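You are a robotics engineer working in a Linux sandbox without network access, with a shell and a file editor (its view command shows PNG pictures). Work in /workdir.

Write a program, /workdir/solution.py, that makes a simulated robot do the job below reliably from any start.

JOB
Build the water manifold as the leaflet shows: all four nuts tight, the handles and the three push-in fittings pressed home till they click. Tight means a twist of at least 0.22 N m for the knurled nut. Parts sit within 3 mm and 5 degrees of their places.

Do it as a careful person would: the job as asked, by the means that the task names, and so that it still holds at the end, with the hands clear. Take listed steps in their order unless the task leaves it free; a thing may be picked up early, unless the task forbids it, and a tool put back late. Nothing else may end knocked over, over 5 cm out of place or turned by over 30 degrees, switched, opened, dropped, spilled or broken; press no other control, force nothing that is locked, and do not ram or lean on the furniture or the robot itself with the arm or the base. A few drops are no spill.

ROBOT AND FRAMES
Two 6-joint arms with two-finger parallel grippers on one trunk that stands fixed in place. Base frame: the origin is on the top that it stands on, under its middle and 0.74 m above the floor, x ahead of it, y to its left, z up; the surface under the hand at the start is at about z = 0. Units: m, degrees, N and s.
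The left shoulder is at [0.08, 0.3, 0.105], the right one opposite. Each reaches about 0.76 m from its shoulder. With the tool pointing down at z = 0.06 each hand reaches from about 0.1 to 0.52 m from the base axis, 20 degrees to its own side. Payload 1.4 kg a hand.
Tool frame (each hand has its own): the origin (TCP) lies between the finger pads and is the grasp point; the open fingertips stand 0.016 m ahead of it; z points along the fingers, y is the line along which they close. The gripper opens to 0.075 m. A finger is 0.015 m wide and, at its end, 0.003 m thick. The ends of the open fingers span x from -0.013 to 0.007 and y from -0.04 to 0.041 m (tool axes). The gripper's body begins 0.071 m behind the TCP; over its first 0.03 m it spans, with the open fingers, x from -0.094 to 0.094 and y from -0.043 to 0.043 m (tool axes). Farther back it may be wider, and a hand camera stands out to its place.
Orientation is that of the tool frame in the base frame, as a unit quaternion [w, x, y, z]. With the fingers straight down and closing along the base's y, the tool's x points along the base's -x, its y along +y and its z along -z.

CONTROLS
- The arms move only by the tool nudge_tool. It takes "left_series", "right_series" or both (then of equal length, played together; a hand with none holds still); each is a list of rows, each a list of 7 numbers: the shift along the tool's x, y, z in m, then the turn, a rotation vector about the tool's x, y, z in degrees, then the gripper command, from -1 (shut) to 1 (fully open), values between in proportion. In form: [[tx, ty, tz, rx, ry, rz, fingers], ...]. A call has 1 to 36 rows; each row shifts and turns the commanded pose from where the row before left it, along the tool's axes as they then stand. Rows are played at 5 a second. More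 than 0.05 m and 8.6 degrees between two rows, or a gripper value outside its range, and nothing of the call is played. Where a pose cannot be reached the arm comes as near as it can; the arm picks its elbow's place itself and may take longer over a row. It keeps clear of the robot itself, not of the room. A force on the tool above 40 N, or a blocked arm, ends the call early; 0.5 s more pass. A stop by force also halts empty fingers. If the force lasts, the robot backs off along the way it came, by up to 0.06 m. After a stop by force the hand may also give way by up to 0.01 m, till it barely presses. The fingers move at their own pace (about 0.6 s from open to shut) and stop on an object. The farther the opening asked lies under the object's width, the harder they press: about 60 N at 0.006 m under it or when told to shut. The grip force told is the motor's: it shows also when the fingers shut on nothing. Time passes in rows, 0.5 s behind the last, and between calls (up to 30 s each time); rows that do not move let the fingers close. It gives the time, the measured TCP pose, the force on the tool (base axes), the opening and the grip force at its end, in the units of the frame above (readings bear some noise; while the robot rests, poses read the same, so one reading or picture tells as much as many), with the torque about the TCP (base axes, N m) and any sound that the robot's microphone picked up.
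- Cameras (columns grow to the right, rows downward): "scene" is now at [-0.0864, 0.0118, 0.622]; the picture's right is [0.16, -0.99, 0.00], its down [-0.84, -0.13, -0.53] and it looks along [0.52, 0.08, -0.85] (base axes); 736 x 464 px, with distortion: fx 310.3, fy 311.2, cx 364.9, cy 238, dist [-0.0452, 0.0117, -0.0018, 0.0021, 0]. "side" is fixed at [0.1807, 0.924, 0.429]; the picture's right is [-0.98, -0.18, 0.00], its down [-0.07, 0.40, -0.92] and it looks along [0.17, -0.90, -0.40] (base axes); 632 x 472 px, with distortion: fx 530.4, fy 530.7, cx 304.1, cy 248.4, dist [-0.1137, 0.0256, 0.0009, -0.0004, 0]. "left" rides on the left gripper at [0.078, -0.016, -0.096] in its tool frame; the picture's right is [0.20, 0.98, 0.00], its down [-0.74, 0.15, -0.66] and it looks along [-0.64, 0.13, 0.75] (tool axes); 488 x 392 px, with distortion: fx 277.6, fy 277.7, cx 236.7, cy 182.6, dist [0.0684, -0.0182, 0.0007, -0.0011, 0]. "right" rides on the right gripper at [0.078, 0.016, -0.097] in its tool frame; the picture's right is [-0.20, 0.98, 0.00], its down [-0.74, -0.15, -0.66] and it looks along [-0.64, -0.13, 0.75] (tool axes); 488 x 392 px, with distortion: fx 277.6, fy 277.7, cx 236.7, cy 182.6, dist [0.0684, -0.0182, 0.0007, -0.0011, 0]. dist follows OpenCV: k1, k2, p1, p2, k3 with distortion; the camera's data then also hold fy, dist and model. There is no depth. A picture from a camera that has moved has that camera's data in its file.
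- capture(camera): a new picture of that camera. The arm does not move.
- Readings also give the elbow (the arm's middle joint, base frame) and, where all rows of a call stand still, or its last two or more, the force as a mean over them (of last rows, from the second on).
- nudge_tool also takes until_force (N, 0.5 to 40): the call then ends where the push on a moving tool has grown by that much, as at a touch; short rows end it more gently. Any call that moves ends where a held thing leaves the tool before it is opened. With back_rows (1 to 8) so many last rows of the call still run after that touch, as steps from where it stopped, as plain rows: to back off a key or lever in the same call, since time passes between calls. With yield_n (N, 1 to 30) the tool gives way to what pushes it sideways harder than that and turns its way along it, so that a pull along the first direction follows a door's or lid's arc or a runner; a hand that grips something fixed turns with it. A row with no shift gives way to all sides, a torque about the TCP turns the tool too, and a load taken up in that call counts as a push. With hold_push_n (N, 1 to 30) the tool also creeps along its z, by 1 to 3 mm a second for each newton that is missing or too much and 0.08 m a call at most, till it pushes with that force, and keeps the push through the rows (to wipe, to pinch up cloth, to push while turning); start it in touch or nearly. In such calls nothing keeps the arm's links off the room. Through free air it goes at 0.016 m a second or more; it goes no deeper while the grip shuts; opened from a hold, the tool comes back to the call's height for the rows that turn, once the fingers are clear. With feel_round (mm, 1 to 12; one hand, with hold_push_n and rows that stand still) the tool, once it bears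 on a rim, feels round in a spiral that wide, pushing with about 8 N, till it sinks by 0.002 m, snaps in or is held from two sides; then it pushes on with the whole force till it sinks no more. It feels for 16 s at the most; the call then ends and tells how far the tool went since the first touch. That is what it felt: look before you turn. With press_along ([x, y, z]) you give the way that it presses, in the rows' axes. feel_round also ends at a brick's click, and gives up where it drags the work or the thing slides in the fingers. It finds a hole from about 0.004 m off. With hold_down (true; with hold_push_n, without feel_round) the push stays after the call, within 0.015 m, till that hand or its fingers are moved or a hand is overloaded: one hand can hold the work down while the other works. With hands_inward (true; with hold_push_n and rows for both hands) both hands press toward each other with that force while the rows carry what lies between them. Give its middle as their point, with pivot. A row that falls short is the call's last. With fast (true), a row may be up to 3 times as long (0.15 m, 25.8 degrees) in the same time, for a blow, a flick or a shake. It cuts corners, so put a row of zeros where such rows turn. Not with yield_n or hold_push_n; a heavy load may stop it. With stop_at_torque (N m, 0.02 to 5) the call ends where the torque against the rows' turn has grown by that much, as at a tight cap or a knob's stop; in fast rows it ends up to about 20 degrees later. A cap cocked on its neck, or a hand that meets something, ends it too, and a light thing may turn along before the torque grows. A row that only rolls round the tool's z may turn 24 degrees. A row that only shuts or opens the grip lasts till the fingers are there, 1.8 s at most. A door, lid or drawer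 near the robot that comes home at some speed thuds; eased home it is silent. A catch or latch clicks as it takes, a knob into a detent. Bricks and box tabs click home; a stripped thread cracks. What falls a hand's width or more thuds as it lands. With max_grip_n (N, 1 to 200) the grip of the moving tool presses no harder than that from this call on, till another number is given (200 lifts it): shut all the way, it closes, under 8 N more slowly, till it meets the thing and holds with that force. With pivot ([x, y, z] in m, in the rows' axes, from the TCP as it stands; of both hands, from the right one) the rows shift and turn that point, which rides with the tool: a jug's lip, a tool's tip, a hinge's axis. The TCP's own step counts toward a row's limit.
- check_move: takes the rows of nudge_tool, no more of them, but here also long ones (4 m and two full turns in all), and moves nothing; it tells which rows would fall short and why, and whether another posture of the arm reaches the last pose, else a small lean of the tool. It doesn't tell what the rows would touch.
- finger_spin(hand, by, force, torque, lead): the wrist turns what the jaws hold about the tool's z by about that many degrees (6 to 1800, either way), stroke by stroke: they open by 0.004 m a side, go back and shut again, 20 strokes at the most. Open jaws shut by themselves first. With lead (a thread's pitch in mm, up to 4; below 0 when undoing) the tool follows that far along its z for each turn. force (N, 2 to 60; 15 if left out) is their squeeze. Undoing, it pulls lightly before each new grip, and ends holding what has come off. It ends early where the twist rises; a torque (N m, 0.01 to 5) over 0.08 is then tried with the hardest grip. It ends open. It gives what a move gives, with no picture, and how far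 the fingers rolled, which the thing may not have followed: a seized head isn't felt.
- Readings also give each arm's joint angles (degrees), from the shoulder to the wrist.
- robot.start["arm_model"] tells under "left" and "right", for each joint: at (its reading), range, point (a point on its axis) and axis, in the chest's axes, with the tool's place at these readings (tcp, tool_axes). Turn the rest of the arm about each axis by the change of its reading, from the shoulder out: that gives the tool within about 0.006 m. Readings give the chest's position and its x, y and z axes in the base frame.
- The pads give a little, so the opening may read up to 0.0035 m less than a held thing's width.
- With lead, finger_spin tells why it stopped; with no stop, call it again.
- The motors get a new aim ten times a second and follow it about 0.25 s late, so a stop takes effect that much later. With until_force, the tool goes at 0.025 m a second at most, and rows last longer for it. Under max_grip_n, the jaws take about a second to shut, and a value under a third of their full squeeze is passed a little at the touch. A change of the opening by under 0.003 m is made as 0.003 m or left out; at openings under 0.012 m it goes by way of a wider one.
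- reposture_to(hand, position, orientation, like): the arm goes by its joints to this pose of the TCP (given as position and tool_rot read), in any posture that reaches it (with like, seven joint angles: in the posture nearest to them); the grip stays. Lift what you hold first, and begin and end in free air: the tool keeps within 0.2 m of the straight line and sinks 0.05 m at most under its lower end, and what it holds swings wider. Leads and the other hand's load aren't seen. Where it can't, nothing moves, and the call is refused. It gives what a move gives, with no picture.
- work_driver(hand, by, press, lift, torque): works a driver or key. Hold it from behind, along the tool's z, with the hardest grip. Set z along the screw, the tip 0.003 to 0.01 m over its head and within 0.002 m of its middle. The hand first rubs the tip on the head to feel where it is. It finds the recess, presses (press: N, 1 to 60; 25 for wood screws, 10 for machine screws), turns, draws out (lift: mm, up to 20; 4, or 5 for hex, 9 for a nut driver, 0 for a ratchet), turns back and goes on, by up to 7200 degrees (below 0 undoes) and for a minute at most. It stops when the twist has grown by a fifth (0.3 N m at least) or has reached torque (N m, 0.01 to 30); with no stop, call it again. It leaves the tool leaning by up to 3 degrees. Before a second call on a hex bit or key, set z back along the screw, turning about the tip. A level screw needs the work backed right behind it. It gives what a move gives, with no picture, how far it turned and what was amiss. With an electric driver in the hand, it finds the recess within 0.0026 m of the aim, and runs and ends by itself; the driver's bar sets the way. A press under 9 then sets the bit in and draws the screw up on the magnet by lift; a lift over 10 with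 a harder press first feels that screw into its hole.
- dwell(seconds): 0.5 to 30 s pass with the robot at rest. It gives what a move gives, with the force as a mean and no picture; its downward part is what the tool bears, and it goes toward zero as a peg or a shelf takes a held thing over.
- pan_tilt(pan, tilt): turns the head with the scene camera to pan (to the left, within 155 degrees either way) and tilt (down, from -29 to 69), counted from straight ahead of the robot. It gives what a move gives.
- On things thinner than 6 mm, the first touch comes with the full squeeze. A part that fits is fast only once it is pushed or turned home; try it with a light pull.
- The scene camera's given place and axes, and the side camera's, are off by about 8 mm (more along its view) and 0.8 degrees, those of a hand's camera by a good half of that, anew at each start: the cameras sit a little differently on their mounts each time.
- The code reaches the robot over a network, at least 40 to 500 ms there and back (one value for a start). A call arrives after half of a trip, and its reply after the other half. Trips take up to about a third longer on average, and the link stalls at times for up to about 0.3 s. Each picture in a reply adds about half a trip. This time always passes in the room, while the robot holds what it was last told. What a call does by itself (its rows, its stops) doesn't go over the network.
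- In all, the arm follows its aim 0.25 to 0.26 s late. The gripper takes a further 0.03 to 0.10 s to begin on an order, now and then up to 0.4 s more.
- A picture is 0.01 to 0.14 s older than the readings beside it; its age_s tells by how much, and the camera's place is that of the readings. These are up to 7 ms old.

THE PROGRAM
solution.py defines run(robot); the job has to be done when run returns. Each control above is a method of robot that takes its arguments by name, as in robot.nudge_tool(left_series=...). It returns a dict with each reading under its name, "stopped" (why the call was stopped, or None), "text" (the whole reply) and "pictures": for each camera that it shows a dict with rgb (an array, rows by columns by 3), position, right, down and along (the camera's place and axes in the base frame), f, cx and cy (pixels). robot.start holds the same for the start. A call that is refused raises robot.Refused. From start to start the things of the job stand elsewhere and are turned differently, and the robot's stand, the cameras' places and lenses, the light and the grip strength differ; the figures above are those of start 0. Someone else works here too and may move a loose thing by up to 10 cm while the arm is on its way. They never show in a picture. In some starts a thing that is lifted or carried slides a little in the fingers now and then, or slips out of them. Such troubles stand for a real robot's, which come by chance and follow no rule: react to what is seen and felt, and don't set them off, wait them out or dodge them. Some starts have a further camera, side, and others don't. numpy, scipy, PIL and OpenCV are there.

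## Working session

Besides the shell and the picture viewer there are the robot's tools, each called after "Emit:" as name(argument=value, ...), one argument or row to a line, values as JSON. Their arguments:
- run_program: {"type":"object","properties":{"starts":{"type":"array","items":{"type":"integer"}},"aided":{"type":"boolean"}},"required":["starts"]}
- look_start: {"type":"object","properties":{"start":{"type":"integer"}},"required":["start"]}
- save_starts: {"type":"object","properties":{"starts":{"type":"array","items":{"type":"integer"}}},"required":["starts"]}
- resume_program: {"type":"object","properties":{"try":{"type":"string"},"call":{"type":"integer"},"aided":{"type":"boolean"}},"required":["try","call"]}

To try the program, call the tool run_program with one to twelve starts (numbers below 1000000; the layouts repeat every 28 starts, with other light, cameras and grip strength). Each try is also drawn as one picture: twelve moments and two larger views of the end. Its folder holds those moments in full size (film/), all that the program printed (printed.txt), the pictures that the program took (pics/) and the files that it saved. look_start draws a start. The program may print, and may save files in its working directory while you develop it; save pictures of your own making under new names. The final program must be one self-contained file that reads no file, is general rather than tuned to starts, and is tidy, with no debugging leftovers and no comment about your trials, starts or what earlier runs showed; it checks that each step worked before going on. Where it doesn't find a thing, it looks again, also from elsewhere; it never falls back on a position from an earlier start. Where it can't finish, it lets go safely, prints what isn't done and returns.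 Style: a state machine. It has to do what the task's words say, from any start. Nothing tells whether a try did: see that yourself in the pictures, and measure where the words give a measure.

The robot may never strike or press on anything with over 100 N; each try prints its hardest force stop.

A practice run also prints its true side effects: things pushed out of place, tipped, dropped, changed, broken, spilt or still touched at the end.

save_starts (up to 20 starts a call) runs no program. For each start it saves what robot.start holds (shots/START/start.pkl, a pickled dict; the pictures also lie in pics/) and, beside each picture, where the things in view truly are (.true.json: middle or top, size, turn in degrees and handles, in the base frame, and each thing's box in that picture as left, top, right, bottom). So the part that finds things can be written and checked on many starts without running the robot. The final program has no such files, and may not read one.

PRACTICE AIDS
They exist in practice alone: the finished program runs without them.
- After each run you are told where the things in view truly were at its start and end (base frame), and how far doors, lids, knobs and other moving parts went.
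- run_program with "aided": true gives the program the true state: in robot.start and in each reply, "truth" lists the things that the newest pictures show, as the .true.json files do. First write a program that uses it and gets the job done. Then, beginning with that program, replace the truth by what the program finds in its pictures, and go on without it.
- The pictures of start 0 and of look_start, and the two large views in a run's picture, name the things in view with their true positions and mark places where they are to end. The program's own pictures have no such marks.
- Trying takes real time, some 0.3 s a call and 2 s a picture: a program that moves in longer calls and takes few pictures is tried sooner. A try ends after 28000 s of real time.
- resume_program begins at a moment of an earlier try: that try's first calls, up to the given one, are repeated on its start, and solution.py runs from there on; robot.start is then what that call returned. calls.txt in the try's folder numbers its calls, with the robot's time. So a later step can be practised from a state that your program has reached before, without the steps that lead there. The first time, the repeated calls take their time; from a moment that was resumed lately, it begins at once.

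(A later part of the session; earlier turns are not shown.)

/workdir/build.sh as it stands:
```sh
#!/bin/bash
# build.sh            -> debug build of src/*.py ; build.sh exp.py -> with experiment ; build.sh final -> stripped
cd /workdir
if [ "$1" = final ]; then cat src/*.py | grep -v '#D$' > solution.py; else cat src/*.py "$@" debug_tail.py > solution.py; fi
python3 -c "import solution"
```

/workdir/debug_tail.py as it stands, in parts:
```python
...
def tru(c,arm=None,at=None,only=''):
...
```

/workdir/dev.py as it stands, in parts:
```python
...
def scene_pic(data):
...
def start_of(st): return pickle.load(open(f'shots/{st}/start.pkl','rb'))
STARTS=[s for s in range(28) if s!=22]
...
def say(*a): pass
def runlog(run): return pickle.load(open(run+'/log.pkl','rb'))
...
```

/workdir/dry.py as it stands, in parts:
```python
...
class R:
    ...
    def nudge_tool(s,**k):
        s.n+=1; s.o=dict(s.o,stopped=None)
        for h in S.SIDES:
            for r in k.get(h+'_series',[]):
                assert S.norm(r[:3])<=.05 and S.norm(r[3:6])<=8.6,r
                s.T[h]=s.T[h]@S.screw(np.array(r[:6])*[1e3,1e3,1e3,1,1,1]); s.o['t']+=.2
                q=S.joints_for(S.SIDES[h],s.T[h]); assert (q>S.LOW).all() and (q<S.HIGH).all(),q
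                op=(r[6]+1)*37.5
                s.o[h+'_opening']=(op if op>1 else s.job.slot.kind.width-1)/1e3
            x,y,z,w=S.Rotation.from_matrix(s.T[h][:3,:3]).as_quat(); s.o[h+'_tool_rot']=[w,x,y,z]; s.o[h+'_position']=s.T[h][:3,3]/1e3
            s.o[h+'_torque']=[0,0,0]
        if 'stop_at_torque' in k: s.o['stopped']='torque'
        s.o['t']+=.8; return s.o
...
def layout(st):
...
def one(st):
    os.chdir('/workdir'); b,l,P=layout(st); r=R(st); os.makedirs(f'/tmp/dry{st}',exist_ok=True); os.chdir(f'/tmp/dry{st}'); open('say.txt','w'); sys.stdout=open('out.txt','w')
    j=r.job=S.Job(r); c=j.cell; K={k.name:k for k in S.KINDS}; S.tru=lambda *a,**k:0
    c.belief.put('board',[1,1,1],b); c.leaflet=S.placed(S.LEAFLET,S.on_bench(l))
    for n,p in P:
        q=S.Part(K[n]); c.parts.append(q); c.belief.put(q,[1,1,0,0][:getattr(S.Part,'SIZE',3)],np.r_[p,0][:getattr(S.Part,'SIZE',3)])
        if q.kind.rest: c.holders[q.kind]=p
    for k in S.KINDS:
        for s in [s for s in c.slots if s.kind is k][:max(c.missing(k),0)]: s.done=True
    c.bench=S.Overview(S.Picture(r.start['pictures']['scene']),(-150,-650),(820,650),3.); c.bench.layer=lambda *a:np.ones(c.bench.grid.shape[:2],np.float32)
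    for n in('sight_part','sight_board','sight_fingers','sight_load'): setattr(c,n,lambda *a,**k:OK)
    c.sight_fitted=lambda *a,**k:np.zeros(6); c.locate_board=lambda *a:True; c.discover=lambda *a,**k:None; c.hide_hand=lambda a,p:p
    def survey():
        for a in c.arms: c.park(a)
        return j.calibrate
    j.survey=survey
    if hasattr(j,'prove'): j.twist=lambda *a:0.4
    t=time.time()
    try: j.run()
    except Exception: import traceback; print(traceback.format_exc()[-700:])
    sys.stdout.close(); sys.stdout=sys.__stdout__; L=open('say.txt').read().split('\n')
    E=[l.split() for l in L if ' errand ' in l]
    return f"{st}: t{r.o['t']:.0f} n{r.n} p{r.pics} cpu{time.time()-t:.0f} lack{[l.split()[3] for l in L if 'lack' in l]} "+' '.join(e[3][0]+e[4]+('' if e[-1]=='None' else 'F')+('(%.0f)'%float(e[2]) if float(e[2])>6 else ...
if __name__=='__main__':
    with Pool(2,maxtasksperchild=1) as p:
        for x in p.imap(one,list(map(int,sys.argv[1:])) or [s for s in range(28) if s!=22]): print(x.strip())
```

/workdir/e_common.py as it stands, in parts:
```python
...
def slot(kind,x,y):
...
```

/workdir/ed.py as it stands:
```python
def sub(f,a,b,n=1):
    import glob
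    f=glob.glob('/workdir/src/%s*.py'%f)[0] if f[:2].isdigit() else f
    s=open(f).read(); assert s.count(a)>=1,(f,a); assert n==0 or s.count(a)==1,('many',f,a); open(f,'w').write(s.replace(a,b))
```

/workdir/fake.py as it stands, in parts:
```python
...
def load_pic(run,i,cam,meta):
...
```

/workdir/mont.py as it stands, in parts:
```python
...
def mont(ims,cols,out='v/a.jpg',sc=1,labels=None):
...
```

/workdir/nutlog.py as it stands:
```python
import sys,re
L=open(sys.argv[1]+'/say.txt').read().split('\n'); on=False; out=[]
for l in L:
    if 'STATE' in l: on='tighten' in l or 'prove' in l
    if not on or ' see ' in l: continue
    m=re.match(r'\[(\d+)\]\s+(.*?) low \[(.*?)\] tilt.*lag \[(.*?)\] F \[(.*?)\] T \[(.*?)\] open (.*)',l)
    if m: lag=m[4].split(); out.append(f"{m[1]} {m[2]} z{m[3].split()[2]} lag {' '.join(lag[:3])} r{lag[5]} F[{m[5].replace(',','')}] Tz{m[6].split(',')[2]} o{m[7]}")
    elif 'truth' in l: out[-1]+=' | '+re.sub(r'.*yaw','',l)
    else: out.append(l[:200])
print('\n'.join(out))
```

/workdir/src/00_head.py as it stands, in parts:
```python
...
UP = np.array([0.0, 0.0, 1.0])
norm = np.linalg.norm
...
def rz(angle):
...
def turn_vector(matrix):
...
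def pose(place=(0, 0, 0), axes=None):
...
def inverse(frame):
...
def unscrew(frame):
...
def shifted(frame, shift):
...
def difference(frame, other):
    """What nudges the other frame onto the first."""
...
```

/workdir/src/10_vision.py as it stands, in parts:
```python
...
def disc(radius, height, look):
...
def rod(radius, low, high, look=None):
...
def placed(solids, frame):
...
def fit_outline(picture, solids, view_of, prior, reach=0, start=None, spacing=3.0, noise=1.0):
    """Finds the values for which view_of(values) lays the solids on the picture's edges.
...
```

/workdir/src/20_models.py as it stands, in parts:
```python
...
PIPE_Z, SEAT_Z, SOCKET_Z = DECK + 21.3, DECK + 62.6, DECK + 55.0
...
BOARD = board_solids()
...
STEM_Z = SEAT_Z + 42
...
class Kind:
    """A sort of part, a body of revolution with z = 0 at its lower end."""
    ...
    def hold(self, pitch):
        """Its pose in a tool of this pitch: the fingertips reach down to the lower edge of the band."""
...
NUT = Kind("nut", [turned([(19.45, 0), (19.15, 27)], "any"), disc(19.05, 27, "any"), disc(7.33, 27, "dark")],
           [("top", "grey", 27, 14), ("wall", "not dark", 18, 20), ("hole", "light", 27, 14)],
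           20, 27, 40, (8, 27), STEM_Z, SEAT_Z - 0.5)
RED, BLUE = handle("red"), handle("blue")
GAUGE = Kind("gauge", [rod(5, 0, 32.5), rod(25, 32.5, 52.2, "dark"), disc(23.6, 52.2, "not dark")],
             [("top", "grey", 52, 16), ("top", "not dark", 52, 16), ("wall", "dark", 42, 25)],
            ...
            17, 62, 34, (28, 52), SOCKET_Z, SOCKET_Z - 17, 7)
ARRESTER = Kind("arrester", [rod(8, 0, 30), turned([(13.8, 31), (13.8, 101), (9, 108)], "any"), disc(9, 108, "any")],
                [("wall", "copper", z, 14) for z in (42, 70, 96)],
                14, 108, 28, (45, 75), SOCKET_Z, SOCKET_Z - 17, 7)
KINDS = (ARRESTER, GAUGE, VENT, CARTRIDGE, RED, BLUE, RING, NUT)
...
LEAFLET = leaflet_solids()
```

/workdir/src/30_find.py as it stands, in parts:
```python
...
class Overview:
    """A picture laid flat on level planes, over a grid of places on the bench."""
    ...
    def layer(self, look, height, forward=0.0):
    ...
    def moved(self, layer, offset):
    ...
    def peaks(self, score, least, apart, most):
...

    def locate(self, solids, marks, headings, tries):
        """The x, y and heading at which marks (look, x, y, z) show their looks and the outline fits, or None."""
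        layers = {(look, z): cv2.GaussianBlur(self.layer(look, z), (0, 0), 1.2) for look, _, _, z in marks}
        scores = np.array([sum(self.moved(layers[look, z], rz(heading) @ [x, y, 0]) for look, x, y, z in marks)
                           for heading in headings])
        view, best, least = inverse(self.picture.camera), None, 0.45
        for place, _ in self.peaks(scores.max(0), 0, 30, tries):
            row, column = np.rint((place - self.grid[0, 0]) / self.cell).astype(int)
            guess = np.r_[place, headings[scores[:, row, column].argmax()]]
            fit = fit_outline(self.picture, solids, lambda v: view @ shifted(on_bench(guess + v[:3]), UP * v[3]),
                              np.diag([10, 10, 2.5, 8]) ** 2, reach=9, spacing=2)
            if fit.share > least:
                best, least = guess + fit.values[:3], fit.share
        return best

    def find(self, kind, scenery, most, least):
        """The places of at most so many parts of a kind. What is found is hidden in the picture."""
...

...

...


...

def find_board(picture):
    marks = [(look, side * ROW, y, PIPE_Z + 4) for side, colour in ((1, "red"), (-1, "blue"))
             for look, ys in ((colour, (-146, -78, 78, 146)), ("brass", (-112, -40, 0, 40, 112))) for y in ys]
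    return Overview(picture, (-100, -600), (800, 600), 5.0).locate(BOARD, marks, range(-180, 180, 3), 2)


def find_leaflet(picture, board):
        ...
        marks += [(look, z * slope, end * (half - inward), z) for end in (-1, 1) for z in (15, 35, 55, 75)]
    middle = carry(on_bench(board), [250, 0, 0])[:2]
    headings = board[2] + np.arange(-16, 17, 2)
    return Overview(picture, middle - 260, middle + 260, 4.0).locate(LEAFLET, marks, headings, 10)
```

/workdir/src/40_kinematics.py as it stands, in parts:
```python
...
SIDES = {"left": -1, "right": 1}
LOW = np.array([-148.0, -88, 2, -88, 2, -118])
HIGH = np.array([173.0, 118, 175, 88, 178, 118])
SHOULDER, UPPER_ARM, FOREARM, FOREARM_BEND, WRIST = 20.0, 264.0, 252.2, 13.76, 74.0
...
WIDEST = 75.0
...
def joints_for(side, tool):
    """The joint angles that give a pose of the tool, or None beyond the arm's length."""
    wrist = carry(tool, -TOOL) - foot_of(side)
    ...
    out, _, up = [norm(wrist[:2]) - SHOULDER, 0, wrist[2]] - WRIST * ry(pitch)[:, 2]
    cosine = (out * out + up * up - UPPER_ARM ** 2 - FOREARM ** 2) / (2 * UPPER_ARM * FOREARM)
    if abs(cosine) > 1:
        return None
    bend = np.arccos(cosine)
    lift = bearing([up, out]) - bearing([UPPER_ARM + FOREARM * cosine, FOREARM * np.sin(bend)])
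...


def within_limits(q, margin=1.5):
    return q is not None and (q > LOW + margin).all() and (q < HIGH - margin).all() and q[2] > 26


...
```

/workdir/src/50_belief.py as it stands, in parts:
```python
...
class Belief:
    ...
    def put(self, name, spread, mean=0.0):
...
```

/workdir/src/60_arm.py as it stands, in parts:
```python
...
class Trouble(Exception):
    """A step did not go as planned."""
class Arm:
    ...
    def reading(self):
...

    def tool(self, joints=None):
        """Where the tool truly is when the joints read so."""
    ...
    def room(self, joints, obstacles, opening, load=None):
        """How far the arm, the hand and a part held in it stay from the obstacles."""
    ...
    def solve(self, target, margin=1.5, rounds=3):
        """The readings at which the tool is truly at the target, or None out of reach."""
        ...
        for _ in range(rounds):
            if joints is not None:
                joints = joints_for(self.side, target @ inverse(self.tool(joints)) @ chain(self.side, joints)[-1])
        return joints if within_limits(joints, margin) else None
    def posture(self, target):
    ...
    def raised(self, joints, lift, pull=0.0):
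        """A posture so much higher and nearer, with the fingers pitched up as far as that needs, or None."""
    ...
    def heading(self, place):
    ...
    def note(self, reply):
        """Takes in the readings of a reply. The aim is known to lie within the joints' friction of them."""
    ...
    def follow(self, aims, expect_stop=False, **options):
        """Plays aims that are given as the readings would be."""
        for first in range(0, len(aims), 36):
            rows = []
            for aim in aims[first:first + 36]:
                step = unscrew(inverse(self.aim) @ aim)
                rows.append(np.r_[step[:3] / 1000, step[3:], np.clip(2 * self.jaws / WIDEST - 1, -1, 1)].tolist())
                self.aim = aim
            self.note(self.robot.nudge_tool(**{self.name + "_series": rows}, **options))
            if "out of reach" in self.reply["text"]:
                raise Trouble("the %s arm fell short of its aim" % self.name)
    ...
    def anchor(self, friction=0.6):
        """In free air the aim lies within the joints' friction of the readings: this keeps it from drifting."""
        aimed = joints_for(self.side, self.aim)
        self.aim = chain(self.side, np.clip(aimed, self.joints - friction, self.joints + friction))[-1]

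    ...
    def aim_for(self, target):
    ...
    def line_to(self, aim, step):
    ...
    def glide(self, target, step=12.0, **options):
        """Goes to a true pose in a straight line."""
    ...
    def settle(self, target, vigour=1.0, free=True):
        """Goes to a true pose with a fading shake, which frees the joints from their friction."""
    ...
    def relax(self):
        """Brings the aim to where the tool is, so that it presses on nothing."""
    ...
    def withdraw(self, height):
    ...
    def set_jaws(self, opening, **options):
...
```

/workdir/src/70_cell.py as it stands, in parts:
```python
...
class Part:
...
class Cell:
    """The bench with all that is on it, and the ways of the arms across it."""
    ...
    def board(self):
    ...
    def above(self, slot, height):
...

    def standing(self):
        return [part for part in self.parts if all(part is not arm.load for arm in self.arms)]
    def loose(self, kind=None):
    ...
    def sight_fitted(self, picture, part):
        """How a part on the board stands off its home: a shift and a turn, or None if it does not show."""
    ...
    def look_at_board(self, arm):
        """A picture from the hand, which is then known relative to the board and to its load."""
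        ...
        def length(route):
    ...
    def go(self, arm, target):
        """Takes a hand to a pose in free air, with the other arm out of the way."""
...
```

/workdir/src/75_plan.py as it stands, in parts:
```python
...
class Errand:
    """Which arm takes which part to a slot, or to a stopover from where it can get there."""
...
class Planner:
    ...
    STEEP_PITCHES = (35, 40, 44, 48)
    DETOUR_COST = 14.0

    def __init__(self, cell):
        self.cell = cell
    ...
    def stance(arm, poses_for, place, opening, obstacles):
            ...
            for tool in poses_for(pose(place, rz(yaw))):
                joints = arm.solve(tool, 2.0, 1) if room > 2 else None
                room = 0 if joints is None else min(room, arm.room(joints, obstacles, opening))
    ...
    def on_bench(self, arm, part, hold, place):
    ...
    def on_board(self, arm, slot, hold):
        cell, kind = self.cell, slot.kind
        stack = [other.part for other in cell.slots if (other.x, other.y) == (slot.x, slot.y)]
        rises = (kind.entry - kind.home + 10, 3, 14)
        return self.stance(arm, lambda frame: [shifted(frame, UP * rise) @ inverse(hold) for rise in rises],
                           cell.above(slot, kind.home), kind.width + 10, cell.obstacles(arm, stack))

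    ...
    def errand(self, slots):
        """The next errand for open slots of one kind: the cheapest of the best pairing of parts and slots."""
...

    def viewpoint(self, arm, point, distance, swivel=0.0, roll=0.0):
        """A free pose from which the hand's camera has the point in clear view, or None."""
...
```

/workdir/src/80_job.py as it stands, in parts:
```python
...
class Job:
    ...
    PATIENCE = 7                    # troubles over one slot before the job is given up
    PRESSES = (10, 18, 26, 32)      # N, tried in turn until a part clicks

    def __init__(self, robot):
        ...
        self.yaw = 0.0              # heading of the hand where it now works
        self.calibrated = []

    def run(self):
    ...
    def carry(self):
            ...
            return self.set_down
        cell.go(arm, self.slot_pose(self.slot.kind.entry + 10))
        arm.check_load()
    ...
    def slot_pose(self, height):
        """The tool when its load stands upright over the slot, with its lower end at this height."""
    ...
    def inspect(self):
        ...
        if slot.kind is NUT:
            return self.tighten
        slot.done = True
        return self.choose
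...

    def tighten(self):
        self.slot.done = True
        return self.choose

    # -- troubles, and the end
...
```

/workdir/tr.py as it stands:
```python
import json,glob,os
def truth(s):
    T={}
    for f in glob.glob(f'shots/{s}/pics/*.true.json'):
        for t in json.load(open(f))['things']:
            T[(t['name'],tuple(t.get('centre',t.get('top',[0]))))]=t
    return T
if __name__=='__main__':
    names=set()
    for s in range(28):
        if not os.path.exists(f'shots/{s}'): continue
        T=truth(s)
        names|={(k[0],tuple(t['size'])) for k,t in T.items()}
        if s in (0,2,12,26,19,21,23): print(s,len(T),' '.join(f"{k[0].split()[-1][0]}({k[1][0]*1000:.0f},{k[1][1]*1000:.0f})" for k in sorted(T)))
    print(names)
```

View /workdir/v/a.jpg

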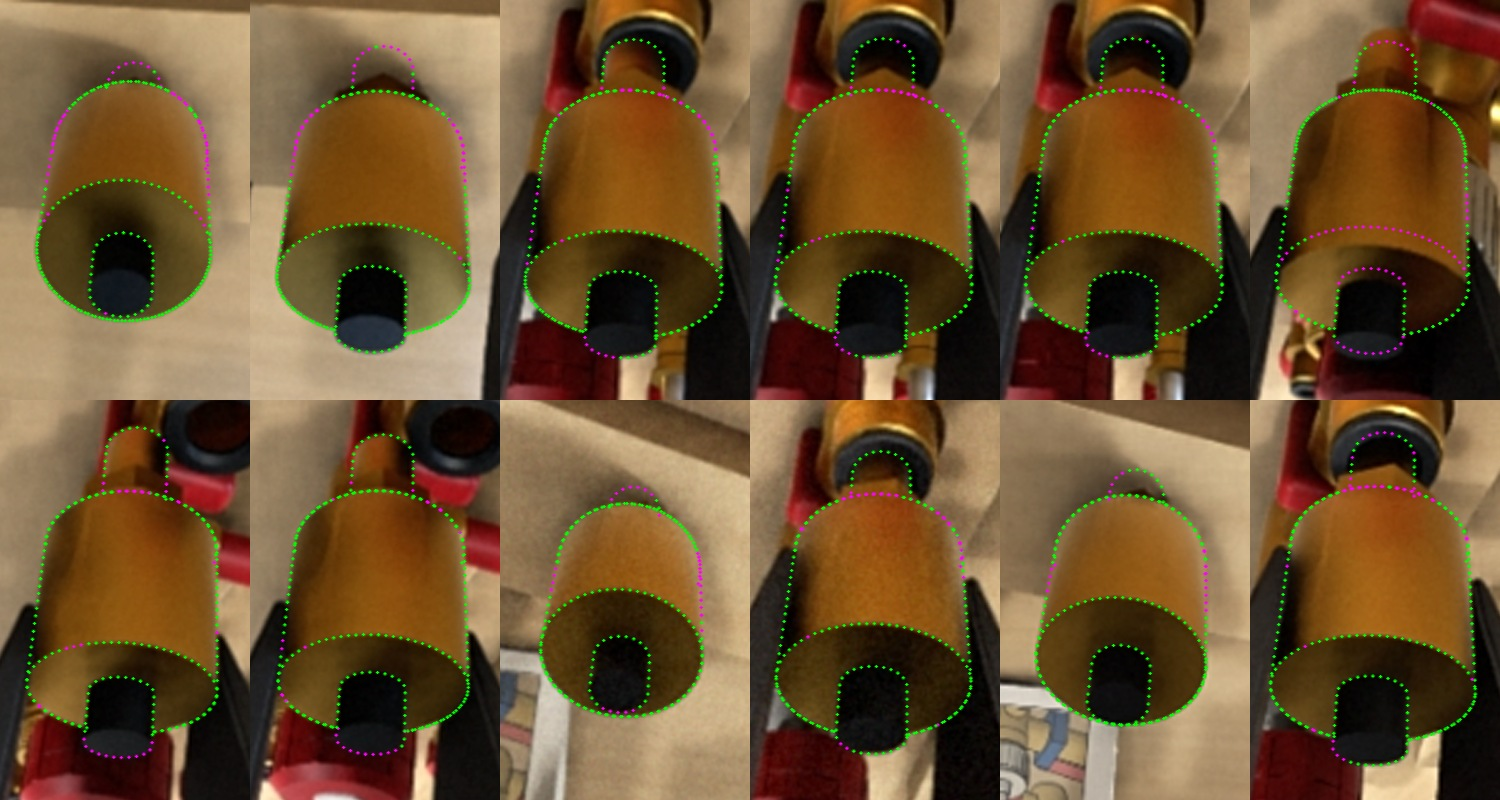

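```bash
cd /workdir && python3 - <<'E'
from ed import sub
import re
s=open('src/20_models.py').read()
a=s.index('GAUGE = Kind'); b=s.index('ARRESTER = Kind')
s=s[:a]+'''GAUGE = Kind("gauge", [rod(5, 0, 35), rod(25, 35, 54.7, "dark"), disc(23.6, 54.7, "not dark")],
             [("top", "grey", 55, 16), ("top", "not dark", 55, 16), ("wall", "dark", 45, 25)],
             25, 55, 50, (35.5, 55), SOCKET_Z + 1, SOCKET_Z - 19, 3.5)
VENT = Kind("vent", [rod(6.6, 0, 30), rod(17, 30.4, 62, "any"), disc(17, 62, "any"), rod(5.9, 62, 72, "dark|not brass")],
            [("wall", "brass", 38, 17), ("wall", "brass", 52, 17), ("wall", "dark", 66, 6)],
            17, 72, 34, (36, 62), SOCKET_Z + 1, SOCKET_Z - 18, 2.5)
'''+s[b:]
s=s.replace('''("hole", "light", 27, 14)],
           20, 27, 40, (8, 27), STEM_Z, SEAT_Z - 0.5)''','''("hole", "light", 27, 14)],
           20, 27, 40, (6, 27), STEM_Z, SEAT_Z - 0.3)
NUT_TIGHT_Z = SEAT_Z - 7.5''').replace("(45, 75), SOCKET_Z, ","(45, 75), SOCKET_Z + 3, ")
open('src/20_models.py','w').write(s)
sub('40','''a pose of the tool, or None beyond the arm's length."""''','''a pose of the tool; beyond its length the arm comes out straight."""''')
sub('40','''    cosine = (out * out + up * up - UPPER_ARM ** 2 - FOREARM ** 2) / (2 * UPPER_ARM * FOREARM)
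    if abs(cosine) > 1:
        return None
''','''    cosine = max(-1, min(1, (out * out + up * up - UPPER_ARM ** 2 - FOREARM ** 2) / (2 * UPPER_ARM * FOREARM)))
''')
sub('40','return q is not None and (q > LOW + margin).all() and (q < HIGH - margin).all() and q[2] > 26','return (q > LOW + margin).all() and (q < HIGH - margin).all()')
sub('40','LOW = np.array([-148.0, -88, 2,','LOW = np.array([-148.0, -88, 22,')
sub('60','''            if joints is not None:
                joints = joints_for(self.side, target @''','''            joints = joints_for(self.side, target @''')
sub('60','''            rows = []
            for aim in aims[first:first + 36]:
                step = unscrew(inverse(self.aim) @ aim)
                rows.append(np.r_[step[:3] / 1000, step[3:], np.clip(2 * self.jaws / WIDEST - 1, -1, 1)].tolist())
                self.aim = aim
            self.note(self.robot.nudge_tool(**{self.name + "_series": rows}, **options))
''','''            stretch = [self.aim, *aims[first:first + 36]]
            steps = [unscrew(inverse(before) @ after) for before, after in itertools.pairwise(stretch)]
            jaws = np.clip(2 * self.jaws / WIDEST - 1, -1, 1)
            rows = [np.r_[step[:3] / 1000, step[3:], jaws].tolist() for step in steps]
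            reply = self.robot.nudge_tool(**{self.name + "_series": rows}, **options)
            self.aim = stretch[-1]
            self.note(reply)
''')
sub('60','''        aimed = joints_for(self.side, self.aim)
''','''        if norm(difference(self.reading(), self.aim)[:3]) > 5 + 8 * friction: say('  lag', friction, difference(self.reading(), self.aim))  #D
        if norm(difference(self.reading(), self.aim)[:3]) > 11 + 15 * friction:
            raise Trouble("something holds the %s hand up" % self.name)
        aimed = joints_for(self.side, self.aim)
''')
sub('75','''                joints = arm.solve(tool, 2.0, 1) if room > 2 else None''','''                joints = arm.solve(tool, Planner.MARGINS, 1) if room > 2 else None''')
sub('75','''    DETOUR_COST = 14.0
''','''    DETOUR_COST = 14.0
    MARGINS = np.array([3, 3, 6, 2, 3, 3])      # kept from the joints' limits
''')
sub('75','''        stack = [other.part for other in cell.slots if (other.x, other.y) == (slot.x, slot.y)]
        rises = (kind.entry - kind.home + 10, 3, 14)''','''        rises = (kind.entry - kind.home + 14, 3, 14)''')
sub('75','cell.obstacles(arm, stack))','cell.obstacles(arm, cell.stack(slot)))')
sub('70','''    def standing(self''','''    def stack(self, slot):
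        return [other.part for other in self.slots if (other.x, other.y) == (slot.x, slot.y)]

    def standing(self''')
sub('75','''    def viewpoint(self''','''    def round_nut(self, arm, slot, pitch, swivel, rise=0.0):
        place = self.cell.above(slot, NUT_TIGHT_Z + 2 + rise)
        return pose(place, rz(arm.heading(place) + swivel)) @ inverse(NUT.hold(pitch))

    def strokes(self, slot):
        """The arm and the pitch that give the longest strokes on a nut, and the swivels where these begin and end."""
        options = []
        for arm, pitch in itertools.product(self.cell.arms, range(0, 25, 4)):
            obstacles = self.cell.obstacles(arm, self.cell.stack(slot))

            def free(swivel):
                joints = arm.solve(self.round_nut(arm, slot, pitch, swivel), self.MARGINS, 1)
                return joints is not None and arm.room(joints, obstacles, NUT.width + 18) > 4

            begin, end = (list(itertools.takewhile(free, range(0, way * 111, way * 10))) for way in (1, -1))
            if len(begin) + len(end) > 7:
                options.append((arm, pitch, begin[-1], end[-1]))
        if not options:
            raise Trouble("no arm has room to turn the nut")
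        return max(options, key=lambda option: option[2] - option[3] - 3 * option[1])

    def viewpoint(self''')
sub('80','''        cell.go(arm, self.slot_pose(self.slot.kind.entry + 10))''','''        cell.go(arm, self.slot_pose(self.slot.kind.entry + 14))''')
sub('80','''    def tighten(self):
        self.slot.done = True
        return self.choose
''','''    # -- screwing a nut tight

    def nut_pose(self, swivel, rise=0.0):
        return self.planner.round_nut(self.arm, self.slot, self.errand.pitch, swivel, rise)

    def swivel_to(self, swivel, rise=0.0, **options):
        """Turns the hand about the nut's axis."""
        arm = self.arm
        now = turn_vector(arm.aim[:3, :3] @ arm.aim_for(self.nut_pose(0))[:3, :3].T)[2]
        swivels = np.linspace(now, swivel, int(abs(swivel - now) / 7.5) + 2)
        aims = [arm.aim_for(self.nut_pose(one, rise)) for one in swivels[1:]]
        return arm.follow(arm.line_to(aims[0], 6.0) + aims[1:], **options)

    def reach_nut(self):
        cell = self.cell
        arm, pitch, *self.stroke = self.planner.strokes(self.slot)
        say('strokes', arm.name, pitch, *self.stroke)  #D
        self.arm, self.errand = arm, Errand(0, arm, pitch, self.slot.part, self.slot)
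        arm.jaws = WIDEST
        cell.go(arm, arm.tool(arm.raised(arm.posture(self.nut_pose(0)), 40)))
        cell.look_at_board(arm)
        arm.jaws = NUT.width + 18
        arm.settle(arm.tool(arm.raised(arm.posture(self.nut_pose(0)), 32)), 0.6)
        arm.glide(self.nut_pose(0), 5)
        cell.look_at_board(arm)
        return self.screw_down

    def screw_down(self):
        """Turns the nut stroke by stroke until it is seen to be down and the twist rises.
        The grip is so light that the fingers slip long before the thread could suffer."""
        arm, part, (begin, end) = self.arm, self.slot.part, self.stroke
        idle = 0
        while idle < 900:
            self.swivel_to(begin)
            arm.set_jaws(0, max_grip_n=22)
            stopped = self.swivel_to(end, -3, expect_stop=True, stop_at_torque=0.3)["stopped"]
            st(arm, 'stroke'); tru(self.cell, arm, only='nut')  #D
            self.running_twist = self.running_twist if stopped else arm.twist()
            arm.set_jaws(NUT.width + 18)
            idle += begin - end
            if stopped or idle >= 650:
                self.swivel_to(0)
                offset = self.cell.sight_fitted(self.cell.look_at_board(arm), part)
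                if offset is None:
                    raise Trouble("the nut does not show")
                part.home[2, 3] += offset[2]
                if stopped and part.home[2, 3] < NUT_TIGHT_Z + 2.5:
                    return self.tighten
                idle = 0 if offset[2] < -1.2 else idle
        return self.restart_thread

    def restart_thread(self):
        """A nut that does not go down is turned back until its thread can take anew."""
        begin, end = self.stroke
        for _ in range(2):
            self.swivel_to(end)
            self.arm.set_jaws(0, max_grip_n=45)
            self.swivel_to(begin, -3)
            self.arm.set_jaws(NUT.width + 18)
        self.swivel_to(0)
        raise Trouble("the nut does not go down")

    def tighten(self):
        """Turns on in small steps with a firmer grip until the twist is measured to be well past tight."""
        arm, (begin, end) = self.arm, self.stroke
        swivels = np.arange(min(begin, 30), end, -2.5)[:28]
        self.swivel_to(swivels[0])
        arm.settle(self.nut_pose(swivels[0]), 0.4)
        arm.set_jaws(0, max_grip_n=38)
        proofs = 0
        for swivel in swivels[1:]:
            arm.follow([arm.aim_for(self.nut_pose(swivel))] * 3)
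            st(arm, 'more %.0f' % swivel); tru(self.cell, arm, only='nut')  #D
            proofs += arm.twist() > 1.5 * self.TIGHT + np.clip(self.running_twist, 0.1, 0.25)
            if proofs == 2:
                self.slot.done = True
                break
        arm.relax()
        arm.set_jaws(NUT.width + 18)
        self.swivel_to(0)
        arm.withdraw(45)
        if not self.slot.done:
            raise Trouble("the nut does not take the twist")
        return self.choose
''')
sub('80','''            return self.tighten
        slot.done''','''            return self.reach_nut
        slot.done''')
sub('80','''        self.calibrated = []
''','''        self.stroke = None          # swivels where the strokes on a nut begin and end
        self.running_twist = 0.0    # what the twist reads while a nut runs freely
        self.calibrated = []
''')
sub('80','''    PRESSES =''','''    TIGHT = 0.22                    # N m
    PRESSES =''')
sub('80','PRESSES = (10, 18, 26, 32) ','PRESSES = (14, 22, 30, 36) ')
sub('60','''    def tool(self''','''    def twist(self):
        """The torque about the vertical that stands against a clockwise turn, in N m."""
        return self.reply[self.name + "_torque"][2]

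    def tool(self''')
sub('dry.py',"s.o[h+'_torque']=[0,0,0]","s.o[h+'_torque']=[0,0,.6]")
sub('nutlog.py',"'prove' in l","'screw' in l or 'thread' in l")
E
cat > t.py <<'E'
from dev import *
for st in (13,19,12,26,2,7,17):
    b,l,P=pickle.load(open(f'shots/{st}/layout.pkl','rb')); print(st,b.round(),l.round(),' '.join(f"{n[:4]}({p[0]:.0f},{p[1]:.0f})" for n,p in P if 'handle' in n or n in('vent','gauge','arrester') or (st in(13,19) and n=='cartridge')))
E
python3 t.py
```

```text
13 [251. -94.  -1.] [474. -63.  -0.] arre(409,-181) gaug(399,-109) vent(428,216) cart(431,22) cart(323,-321) cart(323,121) cart(298,-401) blue(186,342) blue(206,444) red (535,-207) red (289,-468)
19 [ 250. -109.   -1.] [480. -26.   1.] arre(417,-234) gaug(405,-161) vent(422,293) cart(425,58) cart(276,-337) cart(379,106) cart(337,-378) blue(177,260) blue(148,330) red (415,-306) red (520,-264)
12 [ 369. -206.   44.] [441.  33.  43.] arre(529,-128) gaug(470,-86) vent(253,149) blue(99,53) blue(9,150) red (659,-229) red (705,-322)
26 [ 376. -204.   45.] [515. -31.  43.] arre(546,-165) gaug(494,-112) vent(328,196) blue(89,17) blue(-47,156) red (633,-375) red (726,-325)
2 [ 356. -206.   45.] [442.  33.  45.] arre(506,-122) gaug(448,-78) vent(314,56) blue(33,111) blue(-50,140) red (616,-232) red (579,-291)
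7 [252. -98.   0.] [473.  23.   0.] arre(398,-209) gaug(390,-136) vent(417,244) blue(139,250) red (469,-308) red (431,-406)
17 [309. -95.   0.] [538. -76.  -1.] arre(478,-188) gaug(473,-115) vent(488,159) blue(340,289) blue(182,338) red (492,-270) red (590,-315)
```

```bash
cd /workdir && cat >> dev.py <<'E'
def cell_of(st):
    import types
    b,l,P=pickle.load(open(f'/workdir/shots/{st}/layout.pkl','rb')); c=Cell(types.SimpleNamespace(start=start_of(st))); K={k.name:k for k in KINDS}
    c.belief.put('board',[1,1,1],b); c.leaflet=placed(LEAFLET,on_bench(l))
    for n,p in P:
        q=Part(K[n]); c.parts.append(q); N=getattr(Part,'SIZE',3); c.belief.put(q,[1,1,0,0][:N],np.r_[p,0][:N])
        if q.kind.rest: c.holders[q.kind]=p
    return c
E
cat > t.py <<'E'
from dev import *
c=cell_of(19);p=min(c.loose(BLUE),key=lambda p:c.place(p)[0]);arm=c.arms[0];at=c.place(p);obs=c.obstacles(arm,c.loose())
for pitch in (0,10,20,30):
    o=[]
    for sw in range(-140,141,20):
        T=pose(at,rz(arm.heading(at)+sw))@inverse(BLUE.hold(pitch));q=arm.solve(T,Planner.MARGINS,1)
        o.append('  -' if q is None else '%3.0f'%arm.room(q,obs,54))
    print(pitch,*o)
mont([cv2.imread('shots/13/pics/000_scene.png')[20:400,100:660],cv2.imread('shots/19/pics/000_scene.png')[20:400,100:660]],2,sc=1.3)
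E
python3 t.py
```

```text
0   - -17  -7  -2   6 -19 -43 -43 -43 -18   7  -4  -6 -17   -
10   - -17  -6  -5  -2  -8 -40 -44 -40  -9  -3  -5  -7 -17   -
20   -   -  -7  -7  -9  -8 -27 -53 -27  -9 -10  -6  -7   -   -
30   -   -   -  -7 -16 -21 -28 -58 -28 -21 -15  -7   -   -   -
```

View /workdir/v/a.jpg

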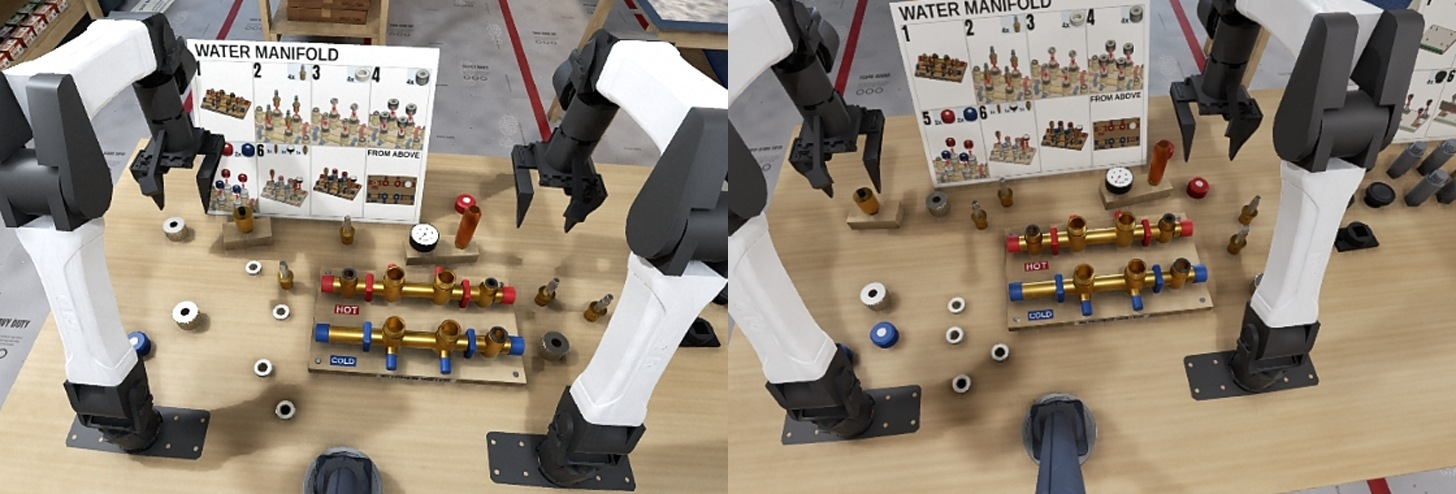

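```bash
cd /workdir && wc -l src/*.py && grep -n "def " src/80_job.py; cat > t.py <<'E'
from dev import *
pic,b,f=scene_pic(start_of(13)['pictures']['scene'])
for y in (-63,60,80,100):
    g=np.array([474,y,0.]);fit=fit_outline(pic,LEAFLET,lambda v: inverse(pic.camera)@shifted(on_bench(g+v[:3]),UP*v[3]),np.diag([10,10,2.5,8])**2,reach=9,spacing=2);print(fit.share,g+fit.values[:3])
print([(st,np.round(carry(inverse(on_bench(b)),[*l[:2],0])[:2]).tolist()) for st in STARTS for b,l,_ in [pickle.load(open(f'shots/{st}/layout.pkl','rb'))]])
E
python3 t.py
```

```text
   92 src/00_head.py
  321 src/10_vision.py
  124 src/20_models.py
  112 src/30_find.py
  112 src/40_kinematics.py
   64 src/50_belief.py
  211 src/60_arm.py
  269 src/70_cell.py
  134 src/75_plan.py
  398 src/80_job.py
 1837 total
9:    def __init__(self, robot):
21:    def run(self):
35:    def survey(self):
54:    def calibrate(self):
76:    def comb(self):
98:    def choose(self):
117:    def grasp_pose(self, share):
123:    def part_shows(self):
134:    def approach(self):
143:    def grasp(self):
168:    def carry(self):
179:    def slot_pose(self, height):
183:    def align(self):
196:    def insert(self):
211:    def press(self):
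224:    def release(self):
234:    def revisit(self):
246:    def inspect(self):
259:    def set_down(self):
285:    def nut_pose(self, swivel, rise=0.0):
288:    def swivel_to(self, swivel, rise=0.0, **options):
296:    def reach_nut(self):
310:    def screw_down(self):
334:    def restart_thread(self):
345:    def tighten(self):
370:    def recover(self):
383:    def give_up(self):
392:    def finish(self):
397:def run(robot):
0.5212327397435074 [470.651 -62.363  -0.381]
0.6352060124740876 [470.946  63.563  -0.603]
0.6339123576215586 [471.199  78.289  -0.511]
0.8791916035223896 [470.198 105.073  -0.538]
[(0, [213.0, -25.0]), (1, [225.0, 106.0]), (2, [230.0, 108.0]), (3, [222.0, 23.0]), (4, [223.0, 137.0]), (5, [231.0, 146.0]), (6, [209.0, 34.0]), (7, [222.0, 119.0]), (8, [438.0, -59.0]), (9, [222.0, 26.0]), (10, [232.0, 110.0]), (11, [232.0, 117.0]), (12, [219.0, 121.0]), (13, [222.0, 34.0]), (14, [234.0, 89.0]), (15, [226.0, 114.0]), (16, [228.0, 114.0]), (17, [229.0, 17.0]), (18, [227.0, 43.0]), (19, [229.0, 87.0]), (20, [227.0, 104.0]), (21, [231.0, 102.0]), (23, [230.0, 112.0]), (24, [231.0, 110.0]), (25, [225.0, 88.0]), (26, [221.0, 22.0]), (27, [224.0, 56.0])]
```

```bash
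cd /workdir && python3 - <<'E'
from ed import sub
s=open('src/30_find.py').read()
a=s.index('    def locate('); b=s.index('    def find(')
s=s[:a]+'''    def guesses(self, marks, headings, most):
        """The likeliest x, y and heading of a thing whose marks (look, x, y, z) show their looks."""
        layers = {(look, z): cv2.GaussianBlur(self.layer(look, z), (0, 0), 1.2) for look, _, _, z in marks}
        scores = np.array([sum(self.moved(layers[look, z], rz(heading) @ [x, y, 0]) for look, x, y, z in marks)
                           for heading in headings])
        for place, _ in self.peaks(scores.max(0), 0, 30, most):
            row, column = np.rint((place - self.grid[0, 0]) / self.cell).astype(int)
            yield np.r_[place, headings[scores[:, row, column].argmax()]]

'''+s[b:]
s=s.replace('''def find_board(picture):''','''def locate(picture, solids, guesses, least):
    """The x, y and heading near one of the guesses at which the solids' outline fits best, or None."""
    view, best = inverse(picture.camera), None
    for guess in guesses:
        fit = fit_outline(picture, solids, lambda v: view @ shifted(on_bench(guess + v[:3]), UP * v[3]),
                          np.diag([10, 10, 2.5, 8]) ** 2, reach=9, spacing=2)
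        if fit.share > least:
            best, least = guess + fit.values[:3], fit.share
    say('  locate', best, least)  #D
    return best


def find_board(picture):''')
s=s.replace('''    return Overview(picture, (-100, -600), (800, 600), 5.0).locate(BOARD, marks, range(-180, 180, 3), 2)
''','''    view = Overview(picture, (-100, -600), (800, 600), 5.0)
    return locate(picture, BOARD, view.guesses(marks, range(-180, 180, 3), 3), 0.4)
''')
a=s.index('    middle = carry(on_bench(board)')
s=s[:a]+'''    middle = carry(on_bench(board), [250, 0, 0])[:2]
    guesses = Overview(picture, middle - 260, middle + 260, 4.0).guesses(marks, board[2] + np.arange(-16, 17, 2), 14)
    rough = locate(picture, LEAFLET, guesses, 0.3)
    if rough is None:
        return None
    return locate(picture, LEAFLET, [rough + rz(rough[2])[:, 1] * way for way in range(-240, 241, 15)], 0.5)


'''
open('src/30_find.py','w').write(s)
E
cat > t.py <<'E'
from dev import *
import dev
from multiprocessing import Pool
def one(a):
    o=[];dev.say=lambda *a:o.append(round(a[-1],2))
    if isinstance(a,int): d=start_of(a)['pictures']['scene']
    else:
        L=runlog(a);c=[i+1 for i,l in enumerate(L['log']) if 'scene' in l[2]['pictures']][0];d=fake.load_pic(a,c,'scene',L['log'][c-1][2]['pictures']['scene'])
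    pic,b,f=scene_pic(d);l=find_leaflet(pic,b)
    return f"{str(a)[-9:]}:{None if l is None else np.round(carry(inverse(on_bench(b)),[*l[:2],0])[:2])}{o[-1]:.2f}"
print(*Pool(2).map(one,STARTS+sorted(glob.glob('runs/00[89]*')+glob.glob('runs/010*'))))
E
time python3 t.py
```

```text
0:[214. -25.]0.89 1:[225. 107.]0.97 2:[230. 108.]0.98 3:[223.  23.]0.94 4:[223. 137.]0.97 5:[232. 146.]0.95 6:[210.  33.]0.96 7:[222. 119.]0.96 8:[474. 202.]0.74 9:[223.  25.]0.90 10:[233. 110.]0.97 11:[231. 118.]0.96 12:[219. 121.]0.96 13:[220. 199.]0.88 14:[235.  89.]0.96 15:[227. 114.]0.98 16:[228. 114.]0.97 17:[231. 160.]0.95 18:[228. 154.]0.96 19:[229.  88.]0.96 20:[227. 104.]0.98 21:[232. 103.]0.84 23:[230. 112.]0.97 24:[231. 111.]0.96 25:[225.  89.]0.97 26:[221.  22.]0.97 27:[224.  56.]0.96 08_start3:[223.  23.]0.95 08_start5:[232. 145.]0.96 08_start9:[223.  24.]0.93 09_start1:[224. 108.]0.98 09_start9:[223.  25.]0.94 0_start16:[228. 114.]0.98 10_start4:[223. 137.]0.97 10_start9:[223.  24.]0.93
real	0m21.652s
user	0m37.266s
sys	0m0.516s
```

```bash
cd /workdir && python3 - <<'E'
from ed import sub
sub('30','''    rough = locate(picture, LEAFLET, guesses, 0.3)
''','''    guesses = [guess for guess in guesses if 130 < (inverse(on_bench(board)) @ on_bench(guess))[0, 3] < 340]
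    rough = locate(picture, LEAFLET, guesses[:12], 0.3)
''')
sub('30','np.arange(-16, 17, 2), 14)','np.arange(-16, 17, 2), 40)')
sub('30','range(-240, 241, 15)], 0.5)','range(-240, 241, 15)], 0.65)')
sub('75','for swivel in (0, 12, -12, 25, -25, 40, -40, 55, -55, 70, -70, 85, -85, 100, -100):','for swivel in sorted(range(-108, 109, 12), key=abs):')
sub('75','''                for arm in cell.arms for pitch in self.PITCHES + self.STEEP_PITCHES]
        nearest''','''                for arm in cell.arms for pitch in (0, 5) + self.PITCHES + self.STEEP_PITCHES]
        nearest''')
E
python3 t.py | grep -o ' 8:[^ ]* *[^ ]* *[^ ]*'; rm shots/*/layout.pkl; ./build.sh && python3 dry.py 19 13 26 8 12 5
```

```text
 8:[226. 225.]0.82 9:[223.
19: t1831 n500 p114 cpu24 lack[] r10 r10 l10 l15 l10 r10 r15 r10 r10 right0110-110 right0110-110 right0110-110 right0110-110 right0110-110 right0110-110 right0110-110 right0110-110
e, right), restart_thread: the nut does not go down
nut (hot pipe, right), restart_thread: the nut does not go down
Not done: nut (hot pipe, left), nut (hot pipe, right), nut (cold pipe, left), nut (cold pipe, right), red handle (hot pipe, left), red handle (hot pipe, right), blue handle (cold pipe, left), blue handle (cold pipe, right), vent (hot pipe, left), gauge (hot pipe, right), arrester (cold pipe, right)
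13: t1945 n508 p114 cpu25 lack[] r10 l10 r10 l10 r10 r10 r10 l15 l15 right0110-110 right0110-110 right0110-110 right0110-110 right0110-110 right0110-110 right0110-110 right0110-110
(hot pipe, left), restart_thread: the nut does not go down
nut (hot pipe, left), restart_thread: the nut does not go down
Not done: nut (hot pipe, left), nut (hot pipe, right), nut (cold pipe, left), nut (cold pipe, right), red handle (hot pipe, left), red handle (hot pipe, right), blue handle (cold pipe, left), blue handle (cold pipe, right), vent (hot pipe, left), gauge (hot pipe, right), arrester (cold pipe, right)
26: t1793 n497 p114 cpu20 lack[] r10 r10 r10 r15 r10 r10 r10(7) r30(9) r10 right0110-110 right0110-110 right0110-110 right0110-110 right0110-110 right0110-110 right0110-110 right0110-110
t), restart_thread: the nut does not go down
nut (cold pipe, right), restart_thread: the nut does not go down
Not done: nut (hot pipe, left), nut (hot pipe, right), nut (cold pipe, left), nut (cold pipe, right), red handle (hot pipe, left), red handle (hot pipe, right), blue handle (cold pipe, left), blue handle (cold pipe, right), vent (hot pipe, left), gauge (hot pipe, right), arrester (cold pipe, right)
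8: t1912 n512 p114 cpu23 lack[] r10 l10 r10 l20 r10 r10 l15 r20 r10 right0110-110 right0110-110 right0110-110 right0110-110 right0110-110 right0110-110 right0110-110 right0110-110
t), restart_thread: the nut does not go down
nut (cold pipe, right), restart_thread: the nut does not go down
Not done: nut (hot pipe, left), nut (hot pipe, right), nut (cold pipe, left), nut (cold pipe, right), red handle (hot pipe, left), red handle (hot pipe, right), blue handle (cold pipe, left), blue handle (cold pipe, right), vent (hot pipe, left), gauge (hot pipe, right), arrester (cold pipe, right)
12: t1765 n492 p114 cpu20 lack[] r10 r10 r20 r30(6) r10 r10 r10 r10 r10 right0110-110 right0110-110 right0110-110 right0110-110 right0110-110 right0110-110 right0110-110 right0110-110
t), restart_thread: the nut does not go down
nut (cold pipe, right), restart_thread: the nut does not go down
Not done: nut (hot pipe, left), nut (hot pipe, right), nut (cold pipe, left), nut (cold pipe, right), red handle (hot pipe, left), red handle (hot pipe, right), blue handle (cold pipe, left), blue handle (cold pipe, right), vent (hot pipe, left), gauge (hot pipe, right), arrester (cold pipe, right)
5: t1879 n507 p114 cpu24 lack[] r10 r10 l15 l10 r10 r10 l10 r10 r10 right0110-110 right0110-110 right0110-110 right0110-110 right0110-110 right0110-110 right0110-110 right0110-110
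t), restart_thread: the nut does not go down
nut (cold pipe, right), restart_thread: the nut does not go down
Not done: nut (hot pipe, left), nut (hot pipe, right), nut (cold pipe, left), nut (cold pipe, right), red handle (hot pipe, left), red handle (hot pipe, right), blue handle (cold pipe, left), blue handle (cold pipe, right), vent (hot pipe, left), gauge (hot pipe, right), arrester (cold pipe, right)
```

```bash
cd /workdir && python3 - <<'E'
from ed import sub
sub('dry.py',"c.sight_fitted=lambda *a,**k:np.zeros(6)","c.sight_fitted=lambda pic,p,**k:np.array([0,0,-4*(p.kind is S.NUT and p.home[2,3]>74),0,0,0.])")
sub('dry.py',"'\\n'.join(dict.fromkeys(open('out.txt').read()[-800:].split('\\n')))","'\\n'.join(x[:110] for x in dict.fromkeys(open('out.txt').read()[-800:].split('\\n')))")
sub('dry.py',"' '.join(''.join(l.split()[2:]) for l in L if 'strokes' in l)","' '.join({''.join(l.split()[2:]) for l in L if 'strokes' in l})")
E
python3 dry.py 19 13 26 8 12 5
```

```text
19: t1532 n454 p123 cpu33 lack[] r10 r10 l10 l15 l10 r10 r15 r10 r10 l10 l15 r10 r10 r0F r10 l10 l0F r10 l10 r10 r10 right0110-110 left0110-110
13: t1492 n435 p117 cpu30 lack[] r10 l10 r10 l10 r10 r10 r10 l15 l15 l10 r10 r10 r10 r10 l10 l20 l10 r10 r10 right0110-110 left0110-110
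26: t1408 n428 p120 cpu25 lack[] r10 r10 r10 r15 r10 r10 r10(7) r30(9) r10 r10 r10 r15 r30 r48F r10 r30(6) r30(8) l20 r15 r30 right0110-110
8: t1536 n442 p117 cpu27 lack[] r10 l10 r10 l20 r10 r10 l15 r20 r10 r10 l15 l20 r10 r25 l15 l25 l10 r10 r10 right0110-110
12: t1366 n430 p123 cpu26 lack[] r10 r10 r20 r30(6) r10 r10 r10 r10 r10 r10 r20 r20 r40F r10 r44F r10 r10 r10 r15 r10 r25 right0110-110
5: t1507 n439 p117 cpu28 lack[] r10 r10 l15 l10 r10 r10 l10 r10 r10 l15 r10 l20 r15 r20 l10 l20 l10 r10 r10 right0110-110
```

```bash
cd /workdir; cat > rep.py <<'E'
"""rep.py NNN : one-line digest of each start of a run + troubles"""
import sys,glob,re
for d in sorted(glob.glob(f'runs/{sys.argv[1]}_start*'),key=lambda d:int(d.split('start')[1].split('_')[0])):
    L=open(d+'/say.txt').read().split('\n'); S=[l for l in L if 'STATE' in l]; st=''
    print(d[5:],S[-1].split()[2],'t',S[-1].split()[-1],'snaps',sum('snap' in l for l in L),'cpu',L[-2].split()[-1])
    for l in L:
        if 'STATE' in l: st=' '.join(l.split()[2:5])
        if 'TROUBLE' in l or 'forget' in l or 'lack' in l or 'Error' in l or 'STATE comb' in l or ('>>' in l and 'torque grew' not in l and not l.endswith('nudge_tool heard: snap')): print('   ',st,':',re.sub(r'\s+',' ',l)[:150])
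E
```

```text
(no output)
```

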